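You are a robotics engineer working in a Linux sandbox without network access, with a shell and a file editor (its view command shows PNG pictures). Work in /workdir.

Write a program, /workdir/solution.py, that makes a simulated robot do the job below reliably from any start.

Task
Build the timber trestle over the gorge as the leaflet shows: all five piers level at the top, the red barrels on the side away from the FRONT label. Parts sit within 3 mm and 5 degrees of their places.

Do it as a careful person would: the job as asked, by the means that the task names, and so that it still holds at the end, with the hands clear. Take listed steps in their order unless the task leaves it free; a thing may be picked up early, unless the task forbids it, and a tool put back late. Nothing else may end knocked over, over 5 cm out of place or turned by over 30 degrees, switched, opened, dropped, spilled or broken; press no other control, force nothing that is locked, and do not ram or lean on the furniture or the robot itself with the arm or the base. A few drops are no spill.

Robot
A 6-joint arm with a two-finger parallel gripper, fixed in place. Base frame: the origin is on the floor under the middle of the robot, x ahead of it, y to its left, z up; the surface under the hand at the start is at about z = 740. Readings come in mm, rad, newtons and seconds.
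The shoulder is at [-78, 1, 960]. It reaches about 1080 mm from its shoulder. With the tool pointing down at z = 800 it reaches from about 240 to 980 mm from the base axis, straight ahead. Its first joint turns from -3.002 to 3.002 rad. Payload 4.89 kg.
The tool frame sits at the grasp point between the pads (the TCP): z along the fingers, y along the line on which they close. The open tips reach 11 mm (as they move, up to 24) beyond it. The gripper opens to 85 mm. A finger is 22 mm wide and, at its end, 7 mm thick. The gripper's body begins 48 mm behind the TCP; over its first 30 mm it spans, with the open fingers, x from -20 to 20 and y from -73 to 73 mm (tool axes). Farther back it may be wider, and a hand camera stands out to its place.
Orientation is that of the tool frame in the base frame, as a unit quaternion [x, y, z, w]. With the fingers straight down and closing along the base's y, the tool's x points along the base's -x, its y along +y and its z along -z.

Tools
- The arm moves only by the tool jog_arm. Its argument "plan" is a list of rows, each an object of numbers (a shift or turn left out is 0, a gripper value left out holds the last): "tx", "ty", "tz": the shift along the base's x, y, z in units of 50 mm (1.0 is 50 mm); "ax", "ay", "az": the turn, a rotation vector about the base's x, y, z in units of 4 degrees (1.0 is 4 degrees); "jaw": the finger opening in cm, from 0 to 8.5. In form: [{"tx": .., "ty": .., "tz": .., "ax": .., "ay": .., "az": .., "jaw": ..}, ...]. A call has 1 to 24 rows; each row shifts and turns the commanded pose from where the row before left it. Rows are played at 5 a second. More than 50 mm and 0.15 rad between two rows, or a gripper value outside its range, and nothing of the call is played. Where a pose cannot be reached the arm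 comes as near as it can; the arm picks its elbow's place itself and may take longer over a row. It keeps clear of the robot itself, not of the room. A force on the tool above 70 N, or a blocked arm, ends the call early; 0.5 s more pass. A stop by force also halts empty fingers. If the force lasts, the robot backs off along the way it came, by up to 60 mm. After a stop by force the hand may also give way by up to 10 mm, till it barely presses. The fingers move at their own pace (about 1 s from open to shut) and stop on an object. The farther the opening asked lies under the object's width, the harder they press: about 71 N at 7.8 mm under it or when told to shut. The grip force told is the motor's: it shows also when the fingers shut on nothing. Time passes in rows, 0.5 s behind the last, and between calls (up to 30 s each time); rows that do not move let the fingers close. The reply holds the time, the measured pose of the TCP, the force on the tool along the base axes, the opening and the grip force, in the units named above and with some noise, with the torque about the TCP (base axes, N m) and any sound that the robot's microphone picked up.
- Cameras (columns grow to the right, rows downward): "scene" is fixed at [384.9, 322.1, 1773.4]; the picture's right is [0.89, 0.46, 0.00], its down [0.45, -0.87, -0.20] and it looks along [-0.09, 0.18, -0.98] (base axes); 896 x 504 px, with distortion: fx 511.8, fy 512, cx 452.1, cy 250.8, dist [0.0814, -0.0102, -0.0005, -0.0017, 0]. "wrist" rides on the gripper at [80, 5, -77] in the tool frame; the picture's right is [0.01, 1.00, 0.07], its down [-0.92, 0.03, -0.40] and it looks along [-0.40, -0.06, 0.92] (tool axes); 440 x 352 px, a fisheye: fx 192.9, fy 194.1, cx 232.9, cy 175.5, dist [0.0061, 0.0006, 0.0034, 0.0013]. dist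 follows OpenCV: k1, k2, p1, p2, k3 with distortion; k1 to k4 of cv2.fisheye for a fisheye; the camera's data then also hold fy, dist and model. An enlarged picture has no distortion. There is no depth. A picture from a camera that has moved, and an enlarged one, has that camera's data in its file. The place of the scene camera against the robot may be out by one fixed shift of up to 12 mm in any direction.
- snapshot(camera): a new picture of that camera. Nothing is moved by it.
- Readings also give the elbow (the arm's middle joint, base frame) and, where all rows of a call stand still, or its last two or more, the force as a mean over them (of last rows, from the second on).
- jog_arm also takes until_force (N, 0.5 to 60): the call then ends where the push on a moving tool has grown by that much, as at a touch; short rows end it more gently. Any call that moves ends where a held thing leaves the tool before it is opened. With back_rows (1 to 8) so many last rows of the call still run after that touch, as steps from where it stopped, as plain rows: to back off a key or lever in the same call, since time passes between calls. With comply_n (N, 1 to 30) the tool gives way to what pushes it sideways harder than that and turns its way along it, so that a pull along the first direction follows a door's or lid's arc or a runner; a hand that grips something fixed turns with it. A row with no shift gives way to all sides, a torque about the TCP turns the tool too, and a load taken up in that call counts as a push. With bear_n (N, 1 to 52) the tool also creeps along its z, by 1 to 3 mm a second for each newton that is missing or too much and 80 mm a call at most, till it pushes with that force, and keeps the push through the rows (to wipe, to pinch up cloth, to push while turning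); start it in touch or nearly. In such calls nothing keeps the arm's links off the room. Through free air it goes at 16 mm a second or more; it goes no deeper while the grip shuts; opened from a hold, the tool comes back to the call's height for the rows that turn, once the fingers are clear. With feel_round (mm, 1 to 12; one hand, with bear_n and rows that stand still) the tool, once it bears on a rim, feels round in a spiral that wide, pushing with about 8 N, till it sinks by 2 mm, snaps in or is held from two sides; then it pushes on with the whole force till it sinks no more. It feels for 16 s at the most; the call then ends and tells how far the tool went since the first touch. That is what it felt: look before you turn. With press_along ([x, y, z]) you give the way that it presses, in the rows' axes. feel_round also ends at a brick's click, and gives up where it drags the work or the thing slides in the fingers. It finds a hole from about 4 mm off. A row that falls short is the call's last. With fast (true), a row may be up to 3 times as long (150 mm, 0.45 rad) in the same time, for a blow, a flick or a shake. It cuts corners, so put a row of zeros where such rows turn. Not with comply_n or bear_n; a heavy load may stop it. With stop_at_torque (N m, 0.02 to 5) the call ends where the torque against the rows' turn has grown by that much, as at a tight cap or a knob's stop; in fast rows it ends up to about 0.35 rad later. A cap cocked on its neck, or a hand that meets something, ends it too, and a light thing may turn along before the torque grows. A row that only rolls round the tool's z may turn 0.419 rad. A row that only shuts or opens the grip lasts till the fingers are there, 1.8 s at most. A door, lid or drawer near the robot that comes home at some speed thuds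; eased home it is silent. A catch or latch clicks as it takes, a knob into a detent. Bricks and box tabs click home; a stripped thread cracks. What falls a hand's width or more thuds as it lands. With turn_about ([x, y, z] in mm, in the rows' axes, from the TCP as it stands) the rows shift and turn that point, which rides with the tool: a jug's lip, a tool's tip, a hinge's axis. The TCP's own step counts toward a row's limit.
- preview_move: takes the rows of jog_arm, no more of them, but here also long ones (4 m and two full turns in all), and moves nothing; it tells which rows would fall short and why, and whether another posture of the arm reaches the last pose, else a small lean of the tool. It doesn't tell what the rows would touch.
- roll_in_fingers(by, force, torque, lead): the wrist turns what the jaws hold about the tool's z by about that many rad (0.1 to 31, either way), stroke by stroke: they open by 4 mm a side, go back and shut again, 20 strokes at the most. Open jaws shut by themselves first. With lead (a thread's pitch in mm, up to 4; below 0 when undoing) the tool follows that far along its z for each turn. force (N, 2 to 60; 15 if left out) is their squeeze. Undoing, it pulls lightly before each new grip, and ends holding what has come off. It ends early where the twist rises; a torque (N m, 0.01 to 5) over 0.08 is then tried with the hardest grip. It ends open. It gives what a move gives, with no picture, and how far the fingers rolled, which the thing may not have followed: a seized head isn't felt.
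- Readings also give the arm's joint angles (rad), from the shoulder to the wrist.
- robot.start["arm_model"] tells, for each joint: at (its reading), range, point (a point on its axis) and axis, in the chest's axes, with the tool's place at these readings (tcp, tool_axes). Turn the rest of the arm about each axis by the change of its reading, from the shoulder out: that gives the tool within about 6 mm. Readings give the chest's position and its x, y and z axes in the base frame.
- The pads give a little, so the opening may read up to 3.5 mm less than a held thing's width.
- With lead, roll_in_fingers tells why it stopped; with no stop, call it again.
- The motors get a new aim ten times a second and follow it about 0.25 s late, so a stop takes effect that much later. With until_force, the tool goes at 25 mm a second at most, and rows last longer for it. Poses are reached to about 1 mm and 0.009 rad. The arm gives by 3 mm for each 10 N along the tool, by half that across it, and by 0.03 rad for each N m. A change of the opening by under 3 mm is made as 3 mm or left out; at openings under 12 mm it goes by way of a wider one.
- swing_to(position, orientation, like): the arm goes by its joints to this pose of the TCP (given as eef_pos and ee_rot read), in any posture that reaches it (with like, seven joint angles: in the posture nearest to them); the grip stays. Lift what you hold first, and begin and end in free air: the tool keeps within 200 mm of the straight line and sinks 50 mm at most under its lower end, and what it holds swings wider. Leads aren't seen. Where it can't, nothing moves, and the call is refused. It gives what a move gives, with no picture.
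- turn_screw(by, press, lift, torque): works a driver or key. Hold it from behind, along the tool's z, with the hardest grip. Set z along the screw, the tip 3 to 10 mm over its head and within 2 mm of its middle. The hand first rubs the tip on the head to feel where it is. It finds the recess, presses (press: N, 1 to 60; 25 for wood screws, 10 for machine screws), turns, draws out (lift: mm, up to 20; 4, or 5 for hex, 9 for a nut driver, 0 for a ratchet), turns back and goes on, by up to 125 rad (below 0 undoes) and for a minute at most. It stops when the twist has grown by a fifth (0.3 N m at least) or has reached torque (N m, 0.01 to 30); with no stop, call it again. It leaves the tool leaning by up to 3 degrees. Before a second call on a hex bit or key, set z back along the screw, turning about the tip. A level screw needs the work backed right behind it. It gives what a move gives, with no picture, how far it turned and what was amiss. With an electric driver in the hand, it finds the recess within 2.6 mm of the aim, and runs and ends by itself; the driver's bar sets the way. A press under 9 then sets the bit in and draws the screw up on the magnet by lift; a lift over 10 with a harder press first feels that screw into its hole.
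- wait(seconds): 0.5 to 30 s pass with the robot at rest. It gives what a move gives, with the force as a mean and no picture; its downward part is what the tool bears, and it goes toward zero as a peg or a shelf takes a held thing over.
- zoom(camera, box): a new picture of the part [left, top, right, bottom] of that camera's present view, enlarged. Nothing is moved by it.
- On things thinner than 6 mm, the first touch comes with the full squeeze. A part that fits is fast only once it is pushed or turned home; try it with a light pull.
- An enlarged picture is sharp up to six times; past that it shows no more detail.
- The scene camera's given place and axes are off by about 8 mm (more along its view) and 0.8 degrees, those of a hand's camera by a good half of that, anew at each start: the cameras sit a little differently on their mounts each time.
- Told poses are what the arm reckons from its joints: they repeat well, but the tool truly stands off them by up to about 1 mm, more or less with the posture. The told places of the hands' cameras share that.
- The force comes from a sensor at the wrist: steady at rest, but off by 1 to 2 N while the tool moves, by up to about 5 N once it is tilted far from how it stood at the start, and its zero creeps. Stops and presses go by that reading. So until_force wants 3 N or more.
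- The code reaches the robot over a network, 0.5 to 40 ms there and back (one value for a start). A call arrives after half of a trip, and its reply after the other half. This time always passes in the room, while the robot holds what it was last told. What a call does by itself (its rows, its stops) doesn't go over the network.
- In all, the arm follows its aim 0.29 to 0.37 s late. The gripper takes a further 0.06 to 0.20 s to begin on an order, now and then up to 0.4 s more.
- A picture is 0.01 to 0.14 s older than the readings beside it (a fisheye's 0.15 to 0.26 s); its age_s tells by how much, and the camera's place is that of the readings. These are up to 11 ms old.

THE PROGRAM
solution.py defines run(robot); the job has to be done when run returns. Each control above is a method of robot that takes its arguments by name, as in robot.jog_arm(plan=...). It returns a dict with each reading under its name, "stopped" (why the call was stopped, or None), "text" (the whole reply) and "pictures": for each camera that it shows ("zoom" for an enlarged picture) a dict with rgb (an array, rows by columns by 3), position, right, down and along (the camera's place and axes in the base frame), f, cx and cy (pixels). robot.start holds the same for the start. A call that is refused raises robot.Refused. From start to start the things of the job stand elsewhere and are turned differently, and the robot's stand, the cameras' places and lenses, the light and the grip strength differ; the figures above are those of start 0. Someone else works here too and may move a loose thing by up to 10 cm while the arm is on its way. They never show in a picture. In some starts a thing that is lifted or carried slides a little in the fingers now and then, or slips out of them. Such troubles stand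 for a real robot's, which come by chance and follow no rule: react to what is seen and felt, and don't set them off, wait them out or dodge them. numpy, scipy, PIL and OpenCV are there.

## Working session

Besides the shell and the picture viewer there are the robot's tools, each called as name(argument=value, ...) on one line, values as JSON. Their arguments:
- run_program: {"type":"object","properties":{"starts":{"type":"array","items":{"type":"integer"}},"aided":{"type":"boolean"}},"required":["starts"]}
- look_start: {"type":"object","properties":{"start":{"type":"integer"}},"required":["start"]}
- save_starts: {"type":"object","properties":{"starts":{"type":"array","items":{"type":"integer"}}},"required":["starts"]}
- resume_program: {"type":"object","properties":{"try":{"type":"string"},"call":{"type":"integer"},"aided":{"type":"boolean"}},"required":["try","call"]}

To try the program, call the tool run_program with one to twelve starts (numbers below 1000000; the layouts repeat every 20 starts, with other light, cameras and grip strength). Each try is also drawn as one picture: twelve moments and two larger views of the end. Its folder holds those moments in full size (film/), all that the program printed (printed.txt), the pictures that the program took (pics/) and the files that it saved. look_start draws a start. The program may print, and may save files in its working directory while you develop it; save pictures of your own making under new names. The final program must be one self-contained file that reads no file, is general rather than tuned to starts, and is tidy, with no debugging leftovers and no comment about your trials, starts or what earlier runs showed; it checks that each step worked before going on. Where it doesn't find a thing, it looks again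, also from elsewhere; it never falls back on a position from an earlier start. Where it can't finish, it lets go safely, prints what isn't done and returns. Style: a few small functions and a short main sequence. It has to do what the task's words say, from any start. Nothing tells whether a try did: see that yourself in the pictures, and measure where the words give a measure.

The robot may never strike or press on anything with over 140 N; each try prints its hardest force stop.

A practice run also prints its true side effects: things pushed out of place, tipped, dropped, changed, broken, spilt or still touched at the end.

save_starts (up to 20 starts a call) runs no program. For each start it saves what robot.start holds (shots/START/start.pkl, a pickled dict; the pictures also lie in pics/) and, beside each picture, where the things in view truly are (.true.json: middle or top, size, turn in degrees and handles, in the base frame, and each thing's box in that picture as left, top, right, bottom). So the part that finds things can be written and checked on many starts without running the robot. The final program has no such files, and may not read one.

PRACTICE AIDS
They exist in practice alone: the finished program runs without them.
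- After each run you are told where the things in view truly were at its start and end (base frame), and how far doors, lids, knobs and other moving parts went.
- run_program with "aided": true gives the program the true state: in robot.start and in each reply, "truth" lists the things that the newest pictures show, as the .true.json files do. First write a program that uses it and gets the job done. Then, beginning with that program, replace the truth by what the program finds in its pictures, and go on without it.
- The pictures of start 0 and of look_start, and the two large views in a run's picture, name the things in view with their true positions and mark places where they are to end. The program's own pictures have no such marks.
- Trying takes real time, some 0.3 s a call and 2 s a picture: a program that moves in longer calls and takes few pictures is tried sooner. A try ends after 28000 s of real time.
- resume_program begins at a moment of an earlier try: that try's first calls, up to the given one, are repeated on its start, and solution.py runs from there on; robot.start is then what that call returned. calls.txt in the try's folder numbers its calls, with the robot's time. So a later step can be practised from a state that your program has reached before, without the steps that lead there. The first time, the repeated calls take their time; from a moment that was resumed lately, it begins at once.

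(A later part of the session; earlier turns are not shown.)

```bash
cd /workdir && cat src/3_arm.py src/4_kit.py src/5_site.py
```

```text
# ---------------------------------------------------------------- the arm

class Trouble(Exception):
    """A step did not work out."""


SHOULDER, ARM_LENGTH, SIDE_OFFSET, WRIST_LINK, HAND_LENGTH = np.array([60., 0., 960.]), 817, 134, 100, 242


def wrist_joints(tool):
    """The places of the wrist's joints from the hand inward, and the heading of the arm's first joint."""
    hand = tool[:3, 3] - HAND_LENGTH * tool[:3, 2]
    x, y, _ = hand - SHOULDER
    heading = np.arctan2(y, x) - np.arcsin(min(SIDE_OFFSET / np.hypot(x, y), 1))
    side = np.array([-np.sin(heading), np.cos(heading), 0])
    middle = hand - WRIST_LINK * unit(np.cross(tool[:3, 2], side))
    return np.array([hand, middle, middle - SIDE_OFFSET * side]), np.degrees(heading)


def posture(tool):
    """The tool's lean from straight down (a rotation vector), its yaw within the wrist's range, and
    what is left of the wrist's range (degrees) and of the arm's stretch (mm)."""
    lean = unit(np.array([tool[1, 2], -tool[0, 2], 0])) * tilt_of(tool @ DOWN)
    (hand, middle, forearm), heading = wrist_joints(tool)
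    roll = np.degrees(np.arctan2((middle - hand) @ tool[:3, 1], (middle - hand) @ tool[:3, 0]))
    yaw = heading + roll + (yaw_of(turn(*-lean) @ tool @ DOWN) - heading - roll + 180) % 360 - 180
    span = forearm - SHOULDER
    return lean, yaw, 168 - abs(roll), min(ARM_LENGTH - 8 - norm(span), norm(span[:2]) - 130)


def reachable(tool):
    return min(posture(tool)[2:]) > 0


def path(start, end, step=35., swing=7.):
    """Poses along a straight line from start to end that turn the way the wrist can."""
    (lean0, yaw0), (lean1, yaw1) = posture(start)[:2], posture(end)[:2]
    way = end[:3, 3] - start[:3, 3]
    count = int(max(norm(way) / step, (abs(yaw1 - yaw0) + norm(lean1 - lean0)) / swing)) + 1
    return [shift(*start[:3, 3] + t * way) @ turn(*lean0 + t * (lean1 - lean0)) @ turn(z=yaw0 + t * (yaw1 - yaw0)) @ DOWN
            for t in np.linspace(0, 1, count + 1)]


def within_reach(tool):
    """The pose, moved level towards the middle of the arm's range until the arm gets there."""
    outward = tool[:2, 3] - SHOULDER[:2]
    step = 10 * unit(outward) * np.sign(550 - norm(outward))
    poses = (shift(*k * step) @ tool for k in range(45))
    return next((pose for pose in poses if posture(pose)[3] > 8), tool)


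class Arm:
    """Moves the tool to poses and takes pictures. `aim` is the commanded pose."""

    def __init__(self, robot):
        self.robot, self.reading = robot, robot.start
        self.calls = 0  #DEV
        self.aim, self.lens, self.trim = self.tool, robot.start['pictures']['wrist'], np.eye(4)
        self.mount = inv(self.tool) @ View(self.lens).told

    @property
    def tool(self):
        return shift(*self.reading['eef_pos']) @ turn(*Rotation.from_quat(self.reading['ee_rot']).as_rotvec(degrees=True))

    @property
    def opening(self):
        return self.reading['gripper_width']

    def play(self, rows, goal, **options):
        """Plays rows that lead to the goal; gives why the arm stopped short, or None."""
        stop = None
        while rows and not stop:
            self.reading, rows = self.robot.jog_arm(plan=rows[:24], **options), rows[24:]
            stop = self.reading['stopped']
            self.calls += 1  #DEV
        if not stop and norm((self.tool - goal)[:3, 3]) > 8:
            stop = 'the arm fell short'
        self.aim = self.tool if stop else goal
        return stop

    def move(self, *goals, step=35., **options):
        poses = [self.aim]
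        for goal in goals:
            if not np.allclose(poses[-1], goal):
                poses += path(poses[-1], goal, step)[1:]
        steps = [np.r_[(b - a)[:3, 3] / 50, turn_of(b @ inv(a)) / 4] for a, b in zip(poses, poses[1:] + poses[-1:])]
        rows = [dict(zip(('tx', 'ty', 'tz', 'ax', 'ay', 'az'), row.tolist())) for row in steps]
        return self.play(rows, goals[-1], **options)

    def go(self, *goals, **options):
        """A move that has to arrive."""
        if stop := self.move(*goals, **options):
            raise Trouble(stop)

    def home_in(self, *goals):
        """Goes through poses, making up at each for what the play in the joints left it off by at the last."""
        for goal in goals:
            self.aim = self.tool
            self.go(goal, step=15.)

    def holds(self, width):
        return -3.8 < self.opening - width < 1.3

    def jaws(self, opening):
        self.play([{'jaw': float(np.clip(opening, 0, 85)) / 10}, {'tx': 0}, {'tx': 0}], self.aim)

    def zoom(self, low, high):
        """A picture of the directions between two points of the plane 1 ahead of the camera."""
        lens, wanted = self.lens, np.array([low, high])
        focal, centre, asked = np.array([lens['f'], lens['fy']]), np.array([lens['cx'], lens['cy']]), wanted
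        for _ in range(8):
            angles = unit(asked) * np.arctan(norm(asked, axis=1, keepdims=True))
            corners = grid(*angles.T)
            corners = unit(corners) * np.tan(np.minimum(norm(corners, axis=1, keepdims=True), 1.3))
            asked = asked + .6 * (wanted - (corners.min(0), corners.max(0)))
        size = np.array(lens['rgb'].shape[1::-1])
        pixels = np.clip(angles * focal + centre, [[0], [20]], [size - 20, size])
        picture = self.robot.zoom(camera='wrist', box=pixels.ravel().tolist())['pictures']['zoom']
        self.calls += 1; v = View(picture, self.trim, [(hand_screen(round(self.opening)), self.tool)]); v.opening = round(self.opening); return v  #DEV
        return View(picture, self.trim, [(hand_screen(round(self.opening)), self.tool)])

    def look(self, points, span=.8, margin=.08):
        """Pictures that cover the points, each at most `span` wide on the plane 1 ahead."""
        local = apply(inv(self.tool @ self.mount @ self.trim), points)
        spots = local[:, :2] / np.maximum(local[:, 2:], 1)
        spots = spots[norm(spots / (1.25, 1.1), axis=1) < 1]
        if not len(spots):
            return []
        low, extent = spots.min(0), np.ptp(spots, axis=0) + 1e-6
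        cells = ((spots - low) / extent * np.ceil(extent / span)).astype(int)
        groups = [spots[(cells == cell).all(1)] for cell in np.unique(cells, axis=0)]
        return [self.zoom(group.min(0) - margin, group.max(0) + margin)
                for group in groups if len(group) > .04 * len(spots)]


# ---------------------------------------------------------------- finding the kit

TABLE_Z = 740    # roughly; the true height is measured


def station(kit, x, y, z, yaw, lean):
    """A tool pose to look from, given in the kit's frame."""
    return within_reach(shift(*kit[:3, 3]) @ turn(z=yaw_of(kit)) @ shift(x, y, z) @ turn(z=yaw) @ turn(y=-lean) @ DOWN)


def search_gorge(views, frame, reach, yaws, cell):
    """The score, pose and scale of the gorge's best match in pictures taken from one place."""
    edges = EdgeMap([views], frame, -np.array(reach), reach, cell)
    return max(((*found, scale) for scale in (.89, .92, .95, .98, 1.01, 1.04)
                for found in edges.search(Solid(*gorge_shape(), scale, 6.), np.eye(4), yaws, 1)),
               key=lambda found: found[0], default=(0, frame, 1))


def spot_gorge(arm, aside):
    """The gorge's score and rough pose in the scene camera, with the arm swung aside by so many degrees."""
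    height, width = arm.robot.start['pictures']['scene']['rgb'].shape[:2]
    x, y, _ = arm.robot.start['eef_pos']
    ahead = turn(z=np.degrees(np.arctan2(y, x)))
    if aside:
        arm.go(shift(z=max(1080 - arm.aim[2, 3], 0)) @ arm.aim, turn(z=aside) @ ahead @ shift(400, 0, 1080) @ DOWN)
    view = View(arm.robot.zoom(camera='scene', box=[0, 0, width, height])['pictures']['zoom'])
    score, pose, _ = search_gorge([view], ahead @ shift(650, 0, TABLE_Z + 9) @ turn(z=-90), (750, 500), (-90, 90), 3.)
    return score, pose @ turn(z=180 * (pose[:2, 1] @ pose[:2, 3] < 0))


def measure_gorge(arm, rough):
    """The gorge's pose, scale and share of edges found. Seeing it from all sides also trims the hand camera."""
    gorge, points = Solid(*gorge_shape(), step=4.), grid(np.arange(-200, 201, 20), (-55, 55), (20, 66))
    arm.trim[:] = np.eye(4)
    arm.go(shift(z=max(1050 - arm.aim[2, 3], 0)) @ arm.aim, station(rough, 0, -10, 300, 90, 0))
    views = arm.look(apply(rough, points * (1.2, 1.5, 1)), span=.7)
    _, pose, scale = search_gorge(views, rough, (340, 200), (-10, 10), 2.)
    fits = [fit(gorge, pose @ turn(z=yaw) @ np.diag([scale] * 3 + [1]), views, (5, 5, 10, .6, .6, 2), (2, 1, .5))
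            for yaw in (0, 180)]
    pose, eye = max(fits, key=lambda result: result[1])[0], views[0].eye
    pose = shift(*pose[:3, 3]) @ turn(z=yaw_of(pose)) @ np.diag([scale] * 3 + [1])
    guesses = [shift(*eye) @ np.diag([size] * 3 + [1]) @ shift(*-eye) @ pose for size in np.arange(.92, 1.09, .015)]
    for place in ((-70, -70, 220, 55, 15), (-70, -10, 210, 5, 0), (-210, 0, 220, 90, -15), (0, -130, 170, 90, 28),
                  (210, -10, 220, 90, -5), (70, -20, 200, 178, 0)):
        arm.go(station(pose, *place))
        views += arm.look(apply(pose, points), margin=.03)
        fits = [fit(gorge, guess, views, (3, 3, 3, .01, .01, 1), (3, 2, 1.5)) for guess in guesses]
        pose, support = fit(gorge, max(fits, key=lambda result: result[1])[0], views,
                            (5, 5, 5, .005, .005, 1, 1, 3, 3, 3, .4, .4, .4), (4, 3, 2, 1.2, .7, .5))
        guesses = [pose]
    return shift(*pose[:3, 3]) @ turn(z=yaw_of(pose)), norm(pose[:3, 0]), support


def find_kit(arm):
    """The kit's pose and scale."""
    for aside, least in ((0, .46), (-30, .42), (30, .35), (-50, 0)):
        score, rough = spot_gorge(arm, aside)
        print('spot', aside, score)  #DEV
        if score > least:
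            pose, scale, support = measure_gorge(arm, rough)
            print('gorge support', support)  #DEV
            if support > .5:
                return pose, scale
    raise Trouble('the gorge was not found')


def survey(arm, kit, count):
    """Pictures of the board and the table around it, by station; each spot shows from two or more.
    Each survey, by its count, looks from other places."""
    stations, reach = [], 560 + 60 * (count > 0)
    for k, x in enumerate(np.linspace(400, -400, 6) + (0, 40, -40)[count % 3]):
        y = (-105, -10)[(k + count) % 2]
        arm.go(station(kit, x, y, 310, 90, -8 - y / 10))
        area = grid(np.linspace(max(x - 240, -reach), min(x + 240, reach), 13), np.linspace(260 - reach, 170, 13), (0,))
        stations.append(arm.look(apply(kit, area), span=.85, margin=.06))
    return stations


# ---------------------------------------------------------------- the parts and their places

@dataclass(eq=False)
class Kind:
    name: str
    solid: Solid
    least: float           # the share of its edges that has to show
    depth: float = 0.      # how far it goes into its seat
    grips: tuple = ()      # (point, closing axis, cost)
    layer: int = 0         # parts of a higher layer cover it
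    symmetry: int = 1      # about its z
    topples: tuple = ()    # rotation vectors of the other ways in which it can lie
    mimics: tuple = ()     # moves after which it looks much the same
    redness: float = -1.   # the least log(red / green) of its faces
    hue_play: float = .11  # how far the light shifts its tint
    tint = None            # known once it has been seen closely

    def __post_init__(self):
        self.twins = [turn(z=360 * k / self.symmetry) for k in range(self.symmetry)]
        self.rests = [turn(*rest) for rest in ((), *self.topples)]

    def has_colour(self, tints):
        return (tints[..., 0] > self.redness) & (self.tint is None or norm(tints - self.tint, axis=-1) < self.hue_play)

    def near_colour(self, view):
        return cv2.dilate(cv2.medianBlur(self.has_colour(view.tints).astype(np.uint8), 3), np.ones((13, 13)))

    def lying(self, rest):
        """The pose in which it lies that way on z = 0, with its middle over the origin."""
        pose = rest @ shift(*-self.solid.middle)
        return shift(z=-apply(pose, self.solid.corners)[:, 2].min()) @ pose


@dataclass(eq=False)
class Part:
    kind: Kind
    pose: np.ndarray
    score: float = 0.

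    @property
    def body(self):
        return self.kind.solid, self.pose

    @property
    def middle(self):
        return apply(self.pose, self.kind.solid.middle)

    @property
    def points(self):
        return apply(self.pose, self.kind.solid.points)

    def tints(self, views, screens=()):
        """The colours that the pictures show on its faces."""
        at, normals = apply(self.pose, self.kind.solid.skin[:, 0]), self.kind.solid.skin[:, 1] @ self.pose[:3, :3].T
        tints = [np.zeros((1, 2))]
        for view in views:
            if (seen := view.sees(at, screens, (unit(view.eye - at) * normals).sum(1) > .3)).any():
                tints.append(sample(view.tints, view.project(at[None, seen]))[0])
        return np.vstack(tints)

    def colour_share(self, views, screens=()):
        return self.kind.has_colour(self.tints(views, screens)).mean()

    def overlaps(self, other):
        at, normals = self.kind.solid.skin.transpose(1, 0, 2)
        inside, corners = apply(inv(other.pose) @ self.pose, at - 2 * normals), other.kind.solid.corners
        return ((inside > corners.min(0) - 1) & (inside < corners.max(0) + 1)).all(1).mean() > .25

    def miss(self, place):
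        """How far it is from a place, in mm and in degrees."""
        angle = min(norm(turn_of(inv(place.pose @ twin) @ self.pose)) for twin in self.kind.twins)
        if self.kind.symmetry > 2:
            angle = tilt_of(inv(place.pose) @ self.pose)
        return np.array([norm(self.middle - place.middle), angle])


def leaflet_steps(scale):
    """The kind of part and its pose in the kit's frame for each step, in the leaflet's order."""
    def kind(name, shape, least, depth, grips, **more):
        grips = [(scale * np.array(point), axis, cost) for point, axis, cost in grips]
        return Kind(name, Solid(*shape, scale), least, scale * depth, grips, **more)

    def place(x, y, z, yaw=0):
        return shift(x * scale, y * scale, z * scale) @ turn(z=yaw)

    def pier(rank):
        name, top, plain = ('shortest', 'short', 'medium', 'tall', 'tallest')[rank], pier_height(rank), rank not in (2, 3)
        grips = [((0, 0, top - 3.5), X, 0), *[((0, y, z), X, 4) for y in (-30, 0, 30) for z in (top - 3.5, 5)],
                 ((0, 0, top - 3.5), Y, 5), *[((0, 0, z), Y, 8) for z in range(top - 15, 15, -8)]]
        return (kind(f'{name} pier', pier_shape(rank), .27, 9, grips, symmetry=1 + plain, topples=[(0, 90), (0, -90)][plain:]),
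                place(SOCKET_X[rank], 0, CAP_Z - top))

    abutment = kind('abutment', abutment_shape(), .38, 6.3,
                    [((0, 0, 17), Y, 0), *[((0, y, 17), X, 1 + abs(y) / 8) for y in (-16, 0, 16)]],
                    topples=[(0, 90), (0, -90), (90,), (-90,)], hue_play=.2)
    stringer = kind('stringer', stringer_shape(), .5, 16.5,
                    [((x, 0, 9.5), apply(turn(roll), Y), abs(abs(x) - 84) / 20)
                     for x in range(-140, 141, 56) for roll in (0, -15, 15, -24, 24)],
                    layer=1, symmetry=2, mimics=[shift(x) for x in (-10, -5, 5, 10)], hue_play=.18)
    deck = kind('deck', deck_shape(), .45, 7, [((x, 0, 9.5), Y, abs(x) / 20) for x in range(-60, 61, 20)],
                layer=2, symmetry=2, mimics=[place(k * 84 / 18, 0, 0) for k in (-2, -1, 1, 2)], hue_play=.15)
    barrel = kind('barrel', barrel_shape(), .5, 6.7,
                  [((0, 0, z), apply(turn(z=yaw), X), z - 10.5) for yaw in range(0, 180, 30) for z in (10.5, 13)],
                  layer=2, symmetry=12, topples=[(90,)], redness=.45, hue_play=.7)
    return [pier(4), (abutment, place(-KEY_X, 0, BANK_Z)), (abutment, place(KEY_X, 0, BANK_Z, 180)),
            pier(2), pier(3), pier(0), pier(1),
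            *[(stringer, place(0, y, CAP_Z)) for y in (16, -16)],
            *[(deck, place(x, 0, CAP_Z + 7)) for x in (-87.2, 87.2)],
            *[(barrel, place(SOCKET_X[rank], PIN_Y, CAP_Z + 3)) for rank in (2, 3)]]


CARRIERS = {11: 3, 12: 4}    # the barrels' steps, and those of the piers that they stand on


def distinct(parts):
    """The parts by falling score, without those that overlap a better one."""
    kept = []
    for part in sorted(parts, key=lambda part: -part.score):
        if not any(part.overlaps(better) for better in kept):
            kept.append(part)
    return kept


UNMOVED = (1, 1, .7, .5, 1, 1), (1.5, 1, .5)    # the spread and blurs for a part that should be where it was


class Site:
    """What is known of the table: the board, the gorge, its places, the parts in them and the loose parts."""

    def __init__(self, kit, scale):
        self.kit, self.scale, self.loose, self.built, self.surveys = kit, scale, [], {}, 0
        self.failures = []     # the tool poses at which a grasp did not work
        self.left_at = None    # where a part last left the fingers
        self.gorge = Part(Kind('gorge', Solid(*gorge_shape(), scale), .4), kit)
        self.holders, self.board = Solid(*holders_shape(), scale), Solid([BOARD], scale=scale)
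        self.table = scale * BOARD[:, 2].min()
        self.places = [Part(kind, kit @ pose) for kind, pose in leaflet_steps(scale)]
        self.carriers = {self.places[k]: (self.places[j], inv(self.places[j].pose) @ self.places[k].pose)
                         for k, j in CARRIERS.items()}

    def parts(self):
        return [*self.loose, *self.built.values()]

    def bodies(self, without=None):
        return [(self.holders, self.kit), *(part.body for part in (self.gorge, *self.parts()) if part is not without)]

    def missing(self):
        return Counter(place.kind for place in self.places) - Counter(part.kind for part in self.parts())

    def match(self, part, views, spread=(4, 4, 2, 3, 3, 5), blurs=(3, 2, 1.2, .7, .5), axes=np.eye(4), start=None):
        start = part.pose if start is None else start
        return Part(part.kind, *fit(part.kind.solid, start, views, spread, blurs, self.bodies(part), axes))

    def measure(self, part, views, spread, axes=np.eye(4), start=None):
        """A close match. Strong edges nearby can draw a wide search off, so narrow ones go first."""
        blurs = (2.5, 1.5, 1, .6, .4, .3, .3)
        matches = [self.match(part, views, spread, blurs[first:], axes, start) for first in (4, 2, 0)]
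        return max(matches, key=lambda match: match.score - .015 * matches.index(match))

    def among_mimics(self, part, seen, views, blurs):
        """A match of a part, or a better one in a pose that looks much the same."""
        others = [self.match(part, views, (2, 2, 1, 1, 1, 1), blurs, start=seen.pose @ mimic) for mimic in part.kind.mimics]
        if others: print('  mimics %.2f' % seen.score, *('%.2f' % other.score for other in others)) if part in self.loose else 0  #DEV
        return max([seen, *others], key=lambda match: match.score + .01 * (match is seen))

    def follow_gorge(self, pose):
        """The gorge stands loose: it takes its places and what is built along."""
        moved = pose @ inv(self.gorge.pose)
        for part in (self.gorge, *self.places, *self.built.values()):
            part.pose = moved @ part.pose

    def settled(self, part):
        """The part as it comes to rest on the board and the table."""
        points, middle = part.points[part.points[:, 2] < part.middle[2]], part.middle
        on_board = self.board.contains(apply(inv(self.kit), points) * (1, 1, 0) - Z)
        gaps, lever = points[:, 2] - self.kit[2, 3] - self.table * ~on_board, points - middle
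        outer = ConvexHull(np.c_[lever[:, :2], gaps], qhull_options='QJ').vertices
        rise, *tip = linprog([1, 0, 0], np.c_[-np.ones(len(outer)), -lever[outer, 1], lever[outer, 0]], gaps[outer],
                             bounds=[(None, None), (-.2, .2), (-.2, .2)]).x
        return Part(part.kind, shift(*middle + rise * Z) @ turn(*np.degrees(tip)) @ shift(*-middle) @ part.pose)

    def is_propped(self, part):
        return (self.settled(part).miss(part) > (4, 8)).any()

    def guesses(self, kind, views):
        """Parts of this kind that might explain the edges in pictures taken from one place."""
        x = apply(inv(self.kit), views[0].eye)[0]
        edges, found = EdgeMap([views], self.kit, (x - 340, -340), (x + 340, 180), 2.,
                               lambda view: view.unhidden(self.bodies()) * kind.near_colour(view)), []
        for rest in kind.rests:
            yaws = 0, 360 / (kind.symmetry if rest is kind.rests[0] else 1)
            parts = [Part(kind, pose, score) for score, pose in edges.search(kind.solid, kind.lying(rest), yaws, 25)]
            found += distinct(part for part in parts if part.colour_share(views) > .35)
        for part in sorted(found, key=lambda part: -part.score)[:4]:
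            sight = (part.middle - views[0].eye) / (part.middle - views[0].eye)[2]
            yield from (Part(kind, shift(*drop * sight) @ part.pose) for drop in (0, self.table))
            yield self.settled(Part(kind, shift(*self.table / 3 * sight) @ part.pose))

    def polished(self, part, stations):
        """A rough match slid along its length to where it fits best. It scores less if it does not rest
        on the board or the table, or is not seen whole from two places."""
        views = sum(stations, [])
        slid = [self.match(Part(part.kind, part.pose @ shift(x)), views) for x in range(-27, 28, 9)]
        free = self.among_mimics(part, max(slid, key=lambda match: match.score), views, (2, 1.2, .7, .5))
        resting = self.match(self.settled(free), views, (2, 2, .5, .3, .3, 1), (1.5, 1, .5))
        part = resting if resting.score > .8 * free.score else Part(part.kind, free.pose, .8 * free.score)
        sightings = sum(np.any([view.frames(part.points) for view in station], 0) for station in stations)
        return Part(part.kind, part.pose, part.score * np.minimum(sightings / 2, 1).mean())

    def accept(self, parts, views, margin=0.):
        """Adds the best of these matches to the loose parts, as far as they are wanted and likely."""
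        for part in sorted(parts, key=lambda part: -part.score):
            wanted = part.kind in self.missing() and part.score > part.kind.least + margin
            if wanted and not any(map(part.overlaps, self.parts())) and part.colour_share(views, self.bodies()) > .45:
                self.loose.append(part)

    def check_built(self, views):
        """Empties the places of the top layer whose parts are no longer seen in them."""
        top = max((place.kind.layer for place in self.built), default=0)
        for place, part in list(self.built.items()):
            seen = self.match(part, views, *UNMOVED)
            if part.kind.layer == top and (seen.score < .9 * part.kind.least or seen.miss(place)[0] > 2.8):
                print('  unbuilt', part.kind.name, seen.score, seen.miss(place))  #DEV
                del self.built[place]

    def recall(self, views):
        """Looks for the parts where they last were, in the empty places and, for piers, in the holders.
        Gives the matches."""
        empty = [place for place in self.places if place not in self.built]
        held = [Part(place.kind, self.kit @ shift(x * self.scale) @ turn(z=yaw))
                for place in empty if 'pier' in place.kind.name for x in HOLDER_X for yaw in (0, 180)]
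        known, self.loose = self.loose, []
        likely = [self.match(part, views, *UNMOVED) for part in known + empty + held]
        for part in likely[:len(known)]:
            part.score *= 1.15
        self.accept(likely, views, .06)
        return likely

    def lying_parts(self, kind, stations):
        """Parts of this kind that might lie on the board or the table."""
        views = sum(stations, [])
        rough = distinct(self.match(guess, views) for station in stations for guess in self.guesses(kind, station))
        return [self.polished(part, stations) for part in rough[:6]]
```

```bash
cd /workdir && cat src/6_plan.py src/7_work.py
```

```text
# ---------------------------------------------------------------- planning

BALL = 62 * unit(grid((-1, 0, 1), (-1, 0, 1), (-1, 0)))
PAD_SPOTS = ((0, 6.5, 0), (0, 3.5, 1.5), (8.5, 2.5, 4), (-8.5, 2.5, 4))    # across the pad, from its tip, cost
NO_LOAD = np.zeros((0, 3))


class Room:
    """The heights of everything around the kit but one part, in mm squares."""

    def __init__(self, site, without=None):
        self.site, self.back = site, shift(900, 700) @ inv(site.kit)
        heights = self.heights = np.full((1800, 1200), site.table, np.float32)
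        self.heights[555:1245, 800:] = np.minimum(2 * np.arange(400), 265)    # the leaflet leans back in here
        for solid, pose in ((site.board, site.kit), *site.bodies(without)):
            for hull in solid.hulls:
                self.add(hull, self.back @ pose)
        self.widened = lru_cache(None)(lambda margin: cv2.dilate(heights, np.ones((2 * margin + 1,) * 2)))

    def add(self, hull, pose):
        corners, planes = apply(pose, hull.points)[:, :2], hull.equations @ inv(pose)
        (x0, y0), (x1, y1) = np.clip([corners.min(0), corners.max(0) + 2], 0, self.heights.shape).astype(int)
        upper, patch = planes[:, 2] > -1e-9, self.heights[x0:x1, y0:y1]
        levels = (.5 - planes[:, 3:] - planes[:, :2] @ grid(range(x0, x1), range(y0, y1)).T) / (planes[:, 2:3] + 1e-9)
        top, bottom = levels[upper].min(0), levels[~upper].max(0)
        np.maximum(patch, np.where(top > bottom, top - .5, -np.inf).reshape(patch.shape), out=patch)

    def gaps(self, points, margin):
        """How far the points are above whatever lies within `margin` to their sides."""
        x, y, z = apply(self.back, points).T
        return z - self.widened(margin)[x.round().clip(0, 1799).astype(int), y.round().clip(0, 1199).astype(int)]

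    def hand_gap(self, tool, opening, margin, load=NO_LOAD):
        joints = (wrist_joints(tool)[0][:, None] + BALL).reshape(-1, 3)
        return self.gaps(np.vstack([apply(tool, hand_solid(round(opening)).points), apply(tool, load), joints]), margin).min()

    def stops(self, kind):
        """Ways to put a part down where it rests firmly, is easy to reach and has little around it."""
        site = self.site
        spots = apply(self.back @ site.kit, site.scale * grid(range(-380, 381, 8), range(-198, 80, 8), (0,)))
        stretch = abs(norm(apply(inv(self.back), spots) - SHOULDER, axis=1) - 620)
        for rest, yaw in product(kind.rests, range(0, 360, 45)):
            pose = inv(site.kit) @ site.settled(Part(kind, site.kit @ turn(z=yaw) @ kind.lying(rest))).pose
            points = apply(pose, [*kind.solid.corners, *kind.solid.skin[:150, 0]])
            cells, z = tuple((spots[:, None] + points)[..., :2].astype(int).T), points[:, 2:]
            level = (self.widened(3)[cells] - z).max(0)
            levers = np.array([apply(turn(z=angle), points)[:, :1] for angle in range(0, 360, 45)])
            footing, full = ((levers * touch).max(1).min(0) for touch in (self.heights[cells] - z > level - 1.5, z < 1.5))
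            around = sum((self.widened(margin)[cells].max(0) - level) * 15 / margin for margin in (12, 25, 70))
            firm = (footing >= min(14, .9 * full)) & (abs(level - 8) < 9)
            bother = np.where(firm, around + level * z.max() / 10 + stretch / 20, np.inf)
            if bother.min() < np.inf:
                yield Part(kind, inv(self.back) @ shift(*spots[bother.argmin(), :2], level[bother.argmin()]) @ pose)


@dataclass(eq=False)
class Grasp:
    pose: np.ndarray    # of the tool, in the part's frame
    width: float
    cost: float
    square: bool        # the pads lie flat on the part


def grasp_at(kind, tips, cost, square):
    """The grasp with the finger tips at about this pose, or None if the part does not fit into the hand."""
    x, y, z = apply(inv(tips), kind.solid.points).T
    between = y[(abs(x) < 11) & (z < 0)]
    if not len(between) or (width := np.ptp(between)) > 78:
        return None
    middle = between.min() + width / 2
    if ((abs(x) < 23) & ((z < -65) | (z < -34) & (abs(y - middle) > width / 2 + 1))).any():
        return None
    end_unseen = ((x - 80) / (z + 101)).max() > .35
    return Grasp(tips @ shift(0, middle, -tip_reach(width)), width, cost + 2 * end_unseen, square)


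@lru_cache(None)
def grasps_of(kind):
    """The ways to hold a kind of part, and their poses as one array."""
    grasps = []
    for (point, axis, cost), side, angle in product(kind.grips, (1, -1), range(0, 360, 10)):
        ahead, pose = apply(turn(*angle * axis), -Z if axis[2] == 0 else X), shift(*point)
        pose[:3, :3] = np.transpose([np.cross(side * axis, ahead), side * axis, ahead])
        grasps += filter(None, (grasp_at(kind, pose @ shift(across, 0, depth), cost + extra, axis[2] in (0, 1))
                                for across, depth, extra in PAD_SPOTS))
    return grasps, np.array([grasp.pose for grasp in grasps])


def jaw_room(room, tool, width):
    """By how much the jaws can be open beyond a part's width at this pose; 0 if the hand cannot go there."""
    before = tool @ shift(z=-30)
    if room.hand_gap(tool, width, 1) > .5 and all(map(reachable, (tool, before, shift(z=30) @ tool))):
        for extra, margin, gap in ((14, 5, 1.5), (10, 2, 1), (6, 1, 0)):
            if width + extra < 85 and all(room.hand_gap(pose, width + extra, margin) > gap for pose in (tool, before)):
                return extra
    return 0


def best_grasp(room, stays, square=False):
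    """The effort and the easiest grasp in which a part can be held at all these stays."""
    grasps, poses = grasps_of(stays[0].kind)
    tools = np.array([stay.pose for stay in stays])[:, None] @ poses
    lean = np.degrees(np.arccos(-tools[..., 2, 2].clip(-1, 1)))
    camera_behind = tools[..., :3, 0] @ room.site.kit[:3, 1]
    efforts = np.where((lean < 66) & (abs(tools[..., 2, 1]) < .75), lean / 10 + .3 * camera_behind, np.inf)
    for failed in room.site.failures:
        efforts += 6 * np.exp(-(norm((tools - failed)[..., :3, 2:], axis=2) @ (2.5, .05)) ** 2)
    efforts = efforts.sum(0) + efforts[-1] + [grasp.cost if grasp.square >= square else np.inf for grasp in grasps]
    best = np.inf, None
    for k in np.argsort(efforts):
        effort = efforts[k]
        for tool in tools[:, k]:
            extra = effort < best[0] and jaw_room(room, tool, grasps[k].width)
            effort += 18 / extra - 18 / 14 + 9 / (posture(tool)[2] + 2) if extra else np.inf
        if effort < best[0]:
            best = effort, replace(grasps[k])
    return best


@dataclass(eq=False)
class Move:
    effort: float
    grasp: Grasp
    start: Part    # the part, turned to the twin that the grasp is meant for
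    seat: Part


def easiest(room, part, seat, square=False):
    starts = [Part(part.kind, part.pose @ twin) for twin in part.kind.twins]
    return min((Move(*best_grasp(room, [start, seat], square), start, seat) for start in starts), key=lambda move: move.effort)


def plan(room, part, place):
    """The easiest move that brings a part to its place, or else to a stop from which that is nearer."""
    moves = [easiest(room, part, place, square=True)]
    if not moves[0].grasp and best_grasp(room, [part])[1]:
        for stop in room.stops(part.kind):
            onward = easiest(room, stop, place, square=True)
            if onward.grasp or tilt_of(stop.pose) < tilt_of(part.pose) - 30 or room.site.is_propped(part):
                moves.append(easiest(room, part, stop))
                moves[-1].effort += min(onward.effort, 100 + tilt_of(stop.pose))
    return min(moves, key=lambda move: move.effort)


# ---------------------------------------------------------------- handling

IN_PLACE = (2.2, 3.5)    # mm, degrees
LANE_Y = -135


def crossing(room, opening, start, goal, load):
    """Poses above start and goal, as low as may be, with a free way between them."""
    for height in np.arange(0, 420, 10) + min(start[2, 3], goal[2, 3]):
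        ends = [within_reach(shift(z=max(height - pose[2, 3], 0)) @ pose) for pose in (start, goal)]
        if all(room.hand_gap(pose, opening, 12, load) > 12 for pose in path(*ends, step=20.)):
            break
    return ends


def travel(arm, room, goal, load=NO_LOAD):
    """Goes up, across and down to the goal. A load goes along the front of the gorge, not over what is built."""
    kit, poses, stages = room.site.kit, [arm.aim], [goal]
    (x0, y0, z0), (x1, y1, z1) = apply(inv(kit), [arm.aim[:3, 3], goal[:3, 3]])
    if len(load) and abs(x1 - x0) > 45:
        stages = [shift(*kit[:3, :3] @ (0, min(LANE_Y - y, 0), min(z0 - z, 0))) @ pose
                  for pose, y, z in ((arm.aim, y0, z0), (goal, y1, z1))] + stages
    for stage in stages:
        poses += crossing(room, arm.opening, poses[-1], stage, load)
    if len(load): dev_drop(arm, room.site, poses)  #DEV
    arm.go(*poses, goal, step=25. if len(load) else 35.)


def go_beside(arm, room, tool, aside, up, load=NO_LOAD):
    """Goes to a free place above a tool pose and along its closing line, counted towards the front."""
    side = np.sign((apply(room.site.kit, (0, -300, 0)) - tool[:3, 3]) @ tool[:3, 1] + .01)
    pose = within_reach(shift(z=up) @ tool @ shift(y=aside * side))
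    travel(arm, room, within_reach(shift(z=max(15 - room.hand_gap(pose, arm.opening, 12, load), 0)) @ pose), load)


def track_place(arm, site, place):
    """Measures what a place lies on: the gorge around it or, for a barrel, the pier's platform."""
    if place in site.carriers:
        below, offset = site.carriers[place]
        base, reach, spread = site.built[below], 22, (1, 1, .3, .2, .7, .3)
    else:
        base, reach, spread = site.gorge, place.kind.solid.radius + 60, (2, 2, .5, .01, .01, .5)
    near = norm((base.points - place.middle) * (1, 1, base is not site.gorge), axis=1) < reach
    views = arm.look(base.points[near], span=1., margin=.03)
    seen = site.measure(base, views, spread, base.pose)
    note('gorge', views, site, base.pose, seen, 'n%d score %.2f off %s %.2f' % (len(views), seen.score, (apply(seen.pose @ inv(base.pose), place.middle) - place.middle).round(1), yaw_of(seen.pose @ inv(base.pose))))  #DEV
    if seen.score < seen.kind.least:
        raise Trouble(f'the {base.kind.name} is not where it was')
    if base is site.gorge:
        site.follow_gorge(seen.pose)
    else:
        place.pose = seen.pose @ offset


def inspect(arm, site, part, tool):
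    """Measures a part from two places above a tool pose."""
    room, views = Room(site), []
    tool = tool @ shift(max(apply(inv(tool), part.points)[:, 0].max() - 100, 0))
    for aside, up in ((55, 75), (-40, 55)):
        go_beside(arm, room, tool, aside, up)
        views += arm.look(part.points)
    seen = site.among_mimics(part, site.measure(part, views, (3, 3, 2, 2, 2, 3)), views, (1.5, 1, .6, .4, .3, .3))
    if not site.is_propped(seen):
        resting = site.measure(part, views, (2, 2, 1, .1, .1, 2), start=site.settled(seen).pose)
        seen = resting if resting.score > seen.score - .05 else seen
    note('inspect', views, site, part.pose, seen, 'n%d score %.2f moved %s' % (len(views), seen.score, seen.miss(part).round(1)))  #DEV
    if seen.score < part.kind.least + .06 or seen.colour_share(views, site.bodies(part)) < .35:
        site.loose.remove(part)
        raise Trouble('it is not where it was')
    part.pose, part.kind.tint = seen.pose, np.median(seen.tints(views, site.bodies(part)), 0)


def size_up(arm, site, part, place):
    """Looks at a part closely, and gives the plan for it."""
    room = Room(site, part)
    for _ in range(3):
        move = plan(room, part, place)
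        if not move.grasp:
            inspect(arm, site, part, station(site.kit, *apply(inv(site.kit), part.middle), 90, 0))
            if (move := plan(room, part, place)).grasp is None:
                raise Trouble('the hand cannot get at it')
        part.pose, tool = move.start.pose, move.start.pose @ move.grasp.pose
        print('  plan: width %.1f cost %.1f at %s lean %.0f -> %.0f, to place %s' % (move.grasp.width, move.grasp.cost, apply(move.grasp.pose, (0, 0, tip_reach(move.grasp.width))).round(), tilt_of(tool @ DOWN), tilt_of(move.seat.pose @ move.grasp.pose @ DOWN), move.seat.miss(place).round()))  #DEV
        arm.jaws(move.grasp.width + jaw_room(room, tool, move.grasp.width))
        inspect(arm, site, part, tool)
        if (part.miss(move.start) < (2.5, 4)).all():
            return move
    raise Trouble('it could not be measured')


def pick_up(arm, site, part, grasp):
    tool = part.pose @ grasp.pose
    travel(arm, Room(site), tool @ shift(z=-34))
    arm.home_in(tool @ shift(z=-28))
    site.failures.append(tool)
    if arm.move(tool, step=5., until_force=12) and norm((arm.tool - tool)[:3, 3]) > 2.5:
        raise Trouble('the fingers met something')
    arm.jaws(grasp.width - 6.5)
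    print('  width %.1f of %.1f, force %.0f' % (arm.opening, grasp.width, arm.reading['finger_force']))  #DEV
    if not arm.holds(grasp.width):
        raise Trouble('the fingers did not shut on it')
    off = inv(site.failures.pop()) @ arm.tool
    grasp.pose = grasp.pose @ shift(off[0, 3], 0, off[2, 3]) @ turn(y=turn_of(off)[1])


def slid_part(site, part, tool, opening, views):
    """The best match of a held part among the ways it can slide between the pads, the shorter the likelier."""
    tips = tool @ shift(z=tip_reach(opening) - 7)

    def best(bases, slides, spread, blurs):
        matches = [site.match(part, views, spread, blurs, tool, tips @ shift(x, 0, z) @ turn(y=angle) @ inv(tips) @ base.pose)
                   for base, (x, z, angle) in product(bases, slides)]
        return max(matches, key=lambda match: match.score - .02 * np.log1p(match.miss(part).sum() / 2))

    rough = best([part], grid((-6, 0, 6), (-4, 0, 4, 8), (-16, -8, 0, 8, 16)), (3, .2, 2, .2, 4, .2), (2, 1.2, .7, .4))
    return best([part, rough], grid((-1.5, 0, 1.5), (-1.5, 0, 1.5), (-1, 0, 1)), (1.5, .4, 1.5, .5, 1, .4), (.8, .5, .3, .3))


def measure_grasp(arm, site, part, grasp):
    """Sees how the part sits in the fingers."""
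    part.pose = arm.tool @ inv(grasp.pose)
    views = arm.look(part.points, span=.5, margin=.07)
    t = time.process_time()  #DEV
    seen = slid_part(site, part, arm.tool, arm.opening, views)
    note('held', views, site, arm.tool @ inv(grasp.pose), seen, 'n%d %.0fs score %.2f slid %s %s' % (len(views), time.process_time() - t, seen.score, (inv(arm.tool) @ seen.pose - inv(grasp.pose))[:3, 3].round(1), turn_of(inv(arm.tool) @ seen.pose @ grasp.pose).round(1)))  #DEV
    part.pose, grasp.pose = seen.pose, inv(seen.pose) @ arm.tool


def let_go(arm, room, width):
    """Takes the pressure off, opens, and rises."""
    arm.go(arm.tool)
    arm.jaws(width + max(jaw_room(room, arm.tool, width), 5))
    arm.go(arm.aim @ shift(z=-30), step=10.)


def withdraw(arm):
    """Opens a little and backs out of wherever the fingers are."""
    arm.jaws(arm.opening + 8)
    arm.move(within_reach(arm.aim @ shift(z=-30)), step=10.)


def set_down(arm, site, part, grasp, seat):
    """Carries the held part to a seat, lowers it until it sits there, and lets go."""
    room, depth, in_bridge = Room(site, part), part.kind.depth, seat in site.places
    for nudge in (0, 0, 1.8, -1.8):
        arm.go(shift(z=30) @ arm.aim, step=10.)
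        load = apply(inv(grasp.pose), part.kind.solid.points)
        go_beside(arm, room, seat.pose @ grasp.pose, 27, depth + 16, load)
        if grasp.square:
            measure_grasp(arm, site, part, grasp)
        if in_bridge:
            track_place(arm, site, seat)
        tool = shift(*nudge * np.cross((seat.pose @ grasp.pose)[:3, 1], Z)) @ seat.pose @ grasp.pose
        travel(arm, room, shift(z=depth + 16) @ tool, apply(inv(grasp.pose), part.kind.solid.points))
        arm.home_in(*(shift(z=depth + height) @ tool for height in (12, 8, 4)))
        part.pose = arm.tool @ inv(grasp.pose); print('  hover: off', abs(part.points - seat.points)[:, :2].max(0).round(1), end='')  #DEV
        stop = arm.move(shift(z=-3) @ tool, step=2., until_force=9)
        print('  down: off', (arm.tool - tool)[:3, 3].round(1), turn_of(arm.tool @ inv(tool)).round(1), arm.reading['force'], str(stop)[15:30])  #DEV
        if not arm.holds(grasp.width):
            raise Trouble('it slipped out of the fingers')
        if arm.tool[2, 3] < tool[2, 3] + 1.8 or not in_bridge:
            part.pose = seat.pose
            return let_go(arm, room, grasp.width)
    raise Trouble('it does not go into its seat')


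def put_aside(arm, site, part, grasp, origin):
    """Puts the held part down on a free spot, or else where it came from."""
    room = Room(site, part)
    stops = (stop for stop in room.stops(part.kind) if tilt_of(stop.pose @ grasp.pose @ DOWN) < 66
             and jaw_room(room, stop.pose @ grasp.pose, grasp.width))
    set_down(arm, site, part, grasp, next(stops, origin))


def bring(arm, site, part, grasp, seat):
    """Moves a part to a seat. One that is down in it already, but askew, is only pushed straight."""
    origin = replace(part)
    pick_up(arm, site, part, grasp)
    if (part.miss(seat) < (8, 8)).all() and abs(part.middle - seat.middle)[2] < 1.5:
        arm.move(seat.pose @ grasp.pose, step=1., until_force=9)
        part.pose = arm.tool @ inv(grasp.pose)
        return let_go(arm, Room(site, part), grasp.width)
    try:
        set_down(arm, site, part, grasp, seat)
    except Trouble:
        print('  !! at %s' % (apply(inv(site.kit), arm.tool[:3, 3]).round()), arm.opening, arm.reading['finger_force'], arm.reading.get('sound'))  #DEV
        if arm.holds(grasp.width):
            put_aside(arm, site, part, grasp, origin)
        raise
    finally:
        site.left_at = apply(arm.tool @ inv(grasp.pose), part.kind.solid.middle)


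def fill(arm, site, place):
    """Brings a fitting part to a place or, where one grasp cannot do that, a step nearer.
    One that is on the gorge already goes first, and then the one that is easiest to take."""
    parts = [part for part in site.loose if part.kind is place.kind]
    parts = [part for part in parts if (abs(apply(inv(site.gorge.pose), part.middle)[:2]) < (200, 60)).all()] or parts
    if not parts:
        raise Trouble('it was not found')
    part = min(parts, key=lambda part: plan(Room(site, part), part, place).effort + part.miss(place)[0] / 100)
    move = size_up(arm, site, part, place)
    if (part.miss(place) > IN_PLACE).any():
        bring(arm, site, part, move.grasp, move.seat)
        inspect(arm, site, part, move.seat.pose @ move.grasp.pose)
    if move.seat is place and place not in site.carriers:
        track_place(arm, site, place)
    print('  miss', part.miss(place).round(1))  #DEV
    if (part.miss(place) < IN_PLACE).all():
        site.loose.remove(part)
        site.built[place] = part
```

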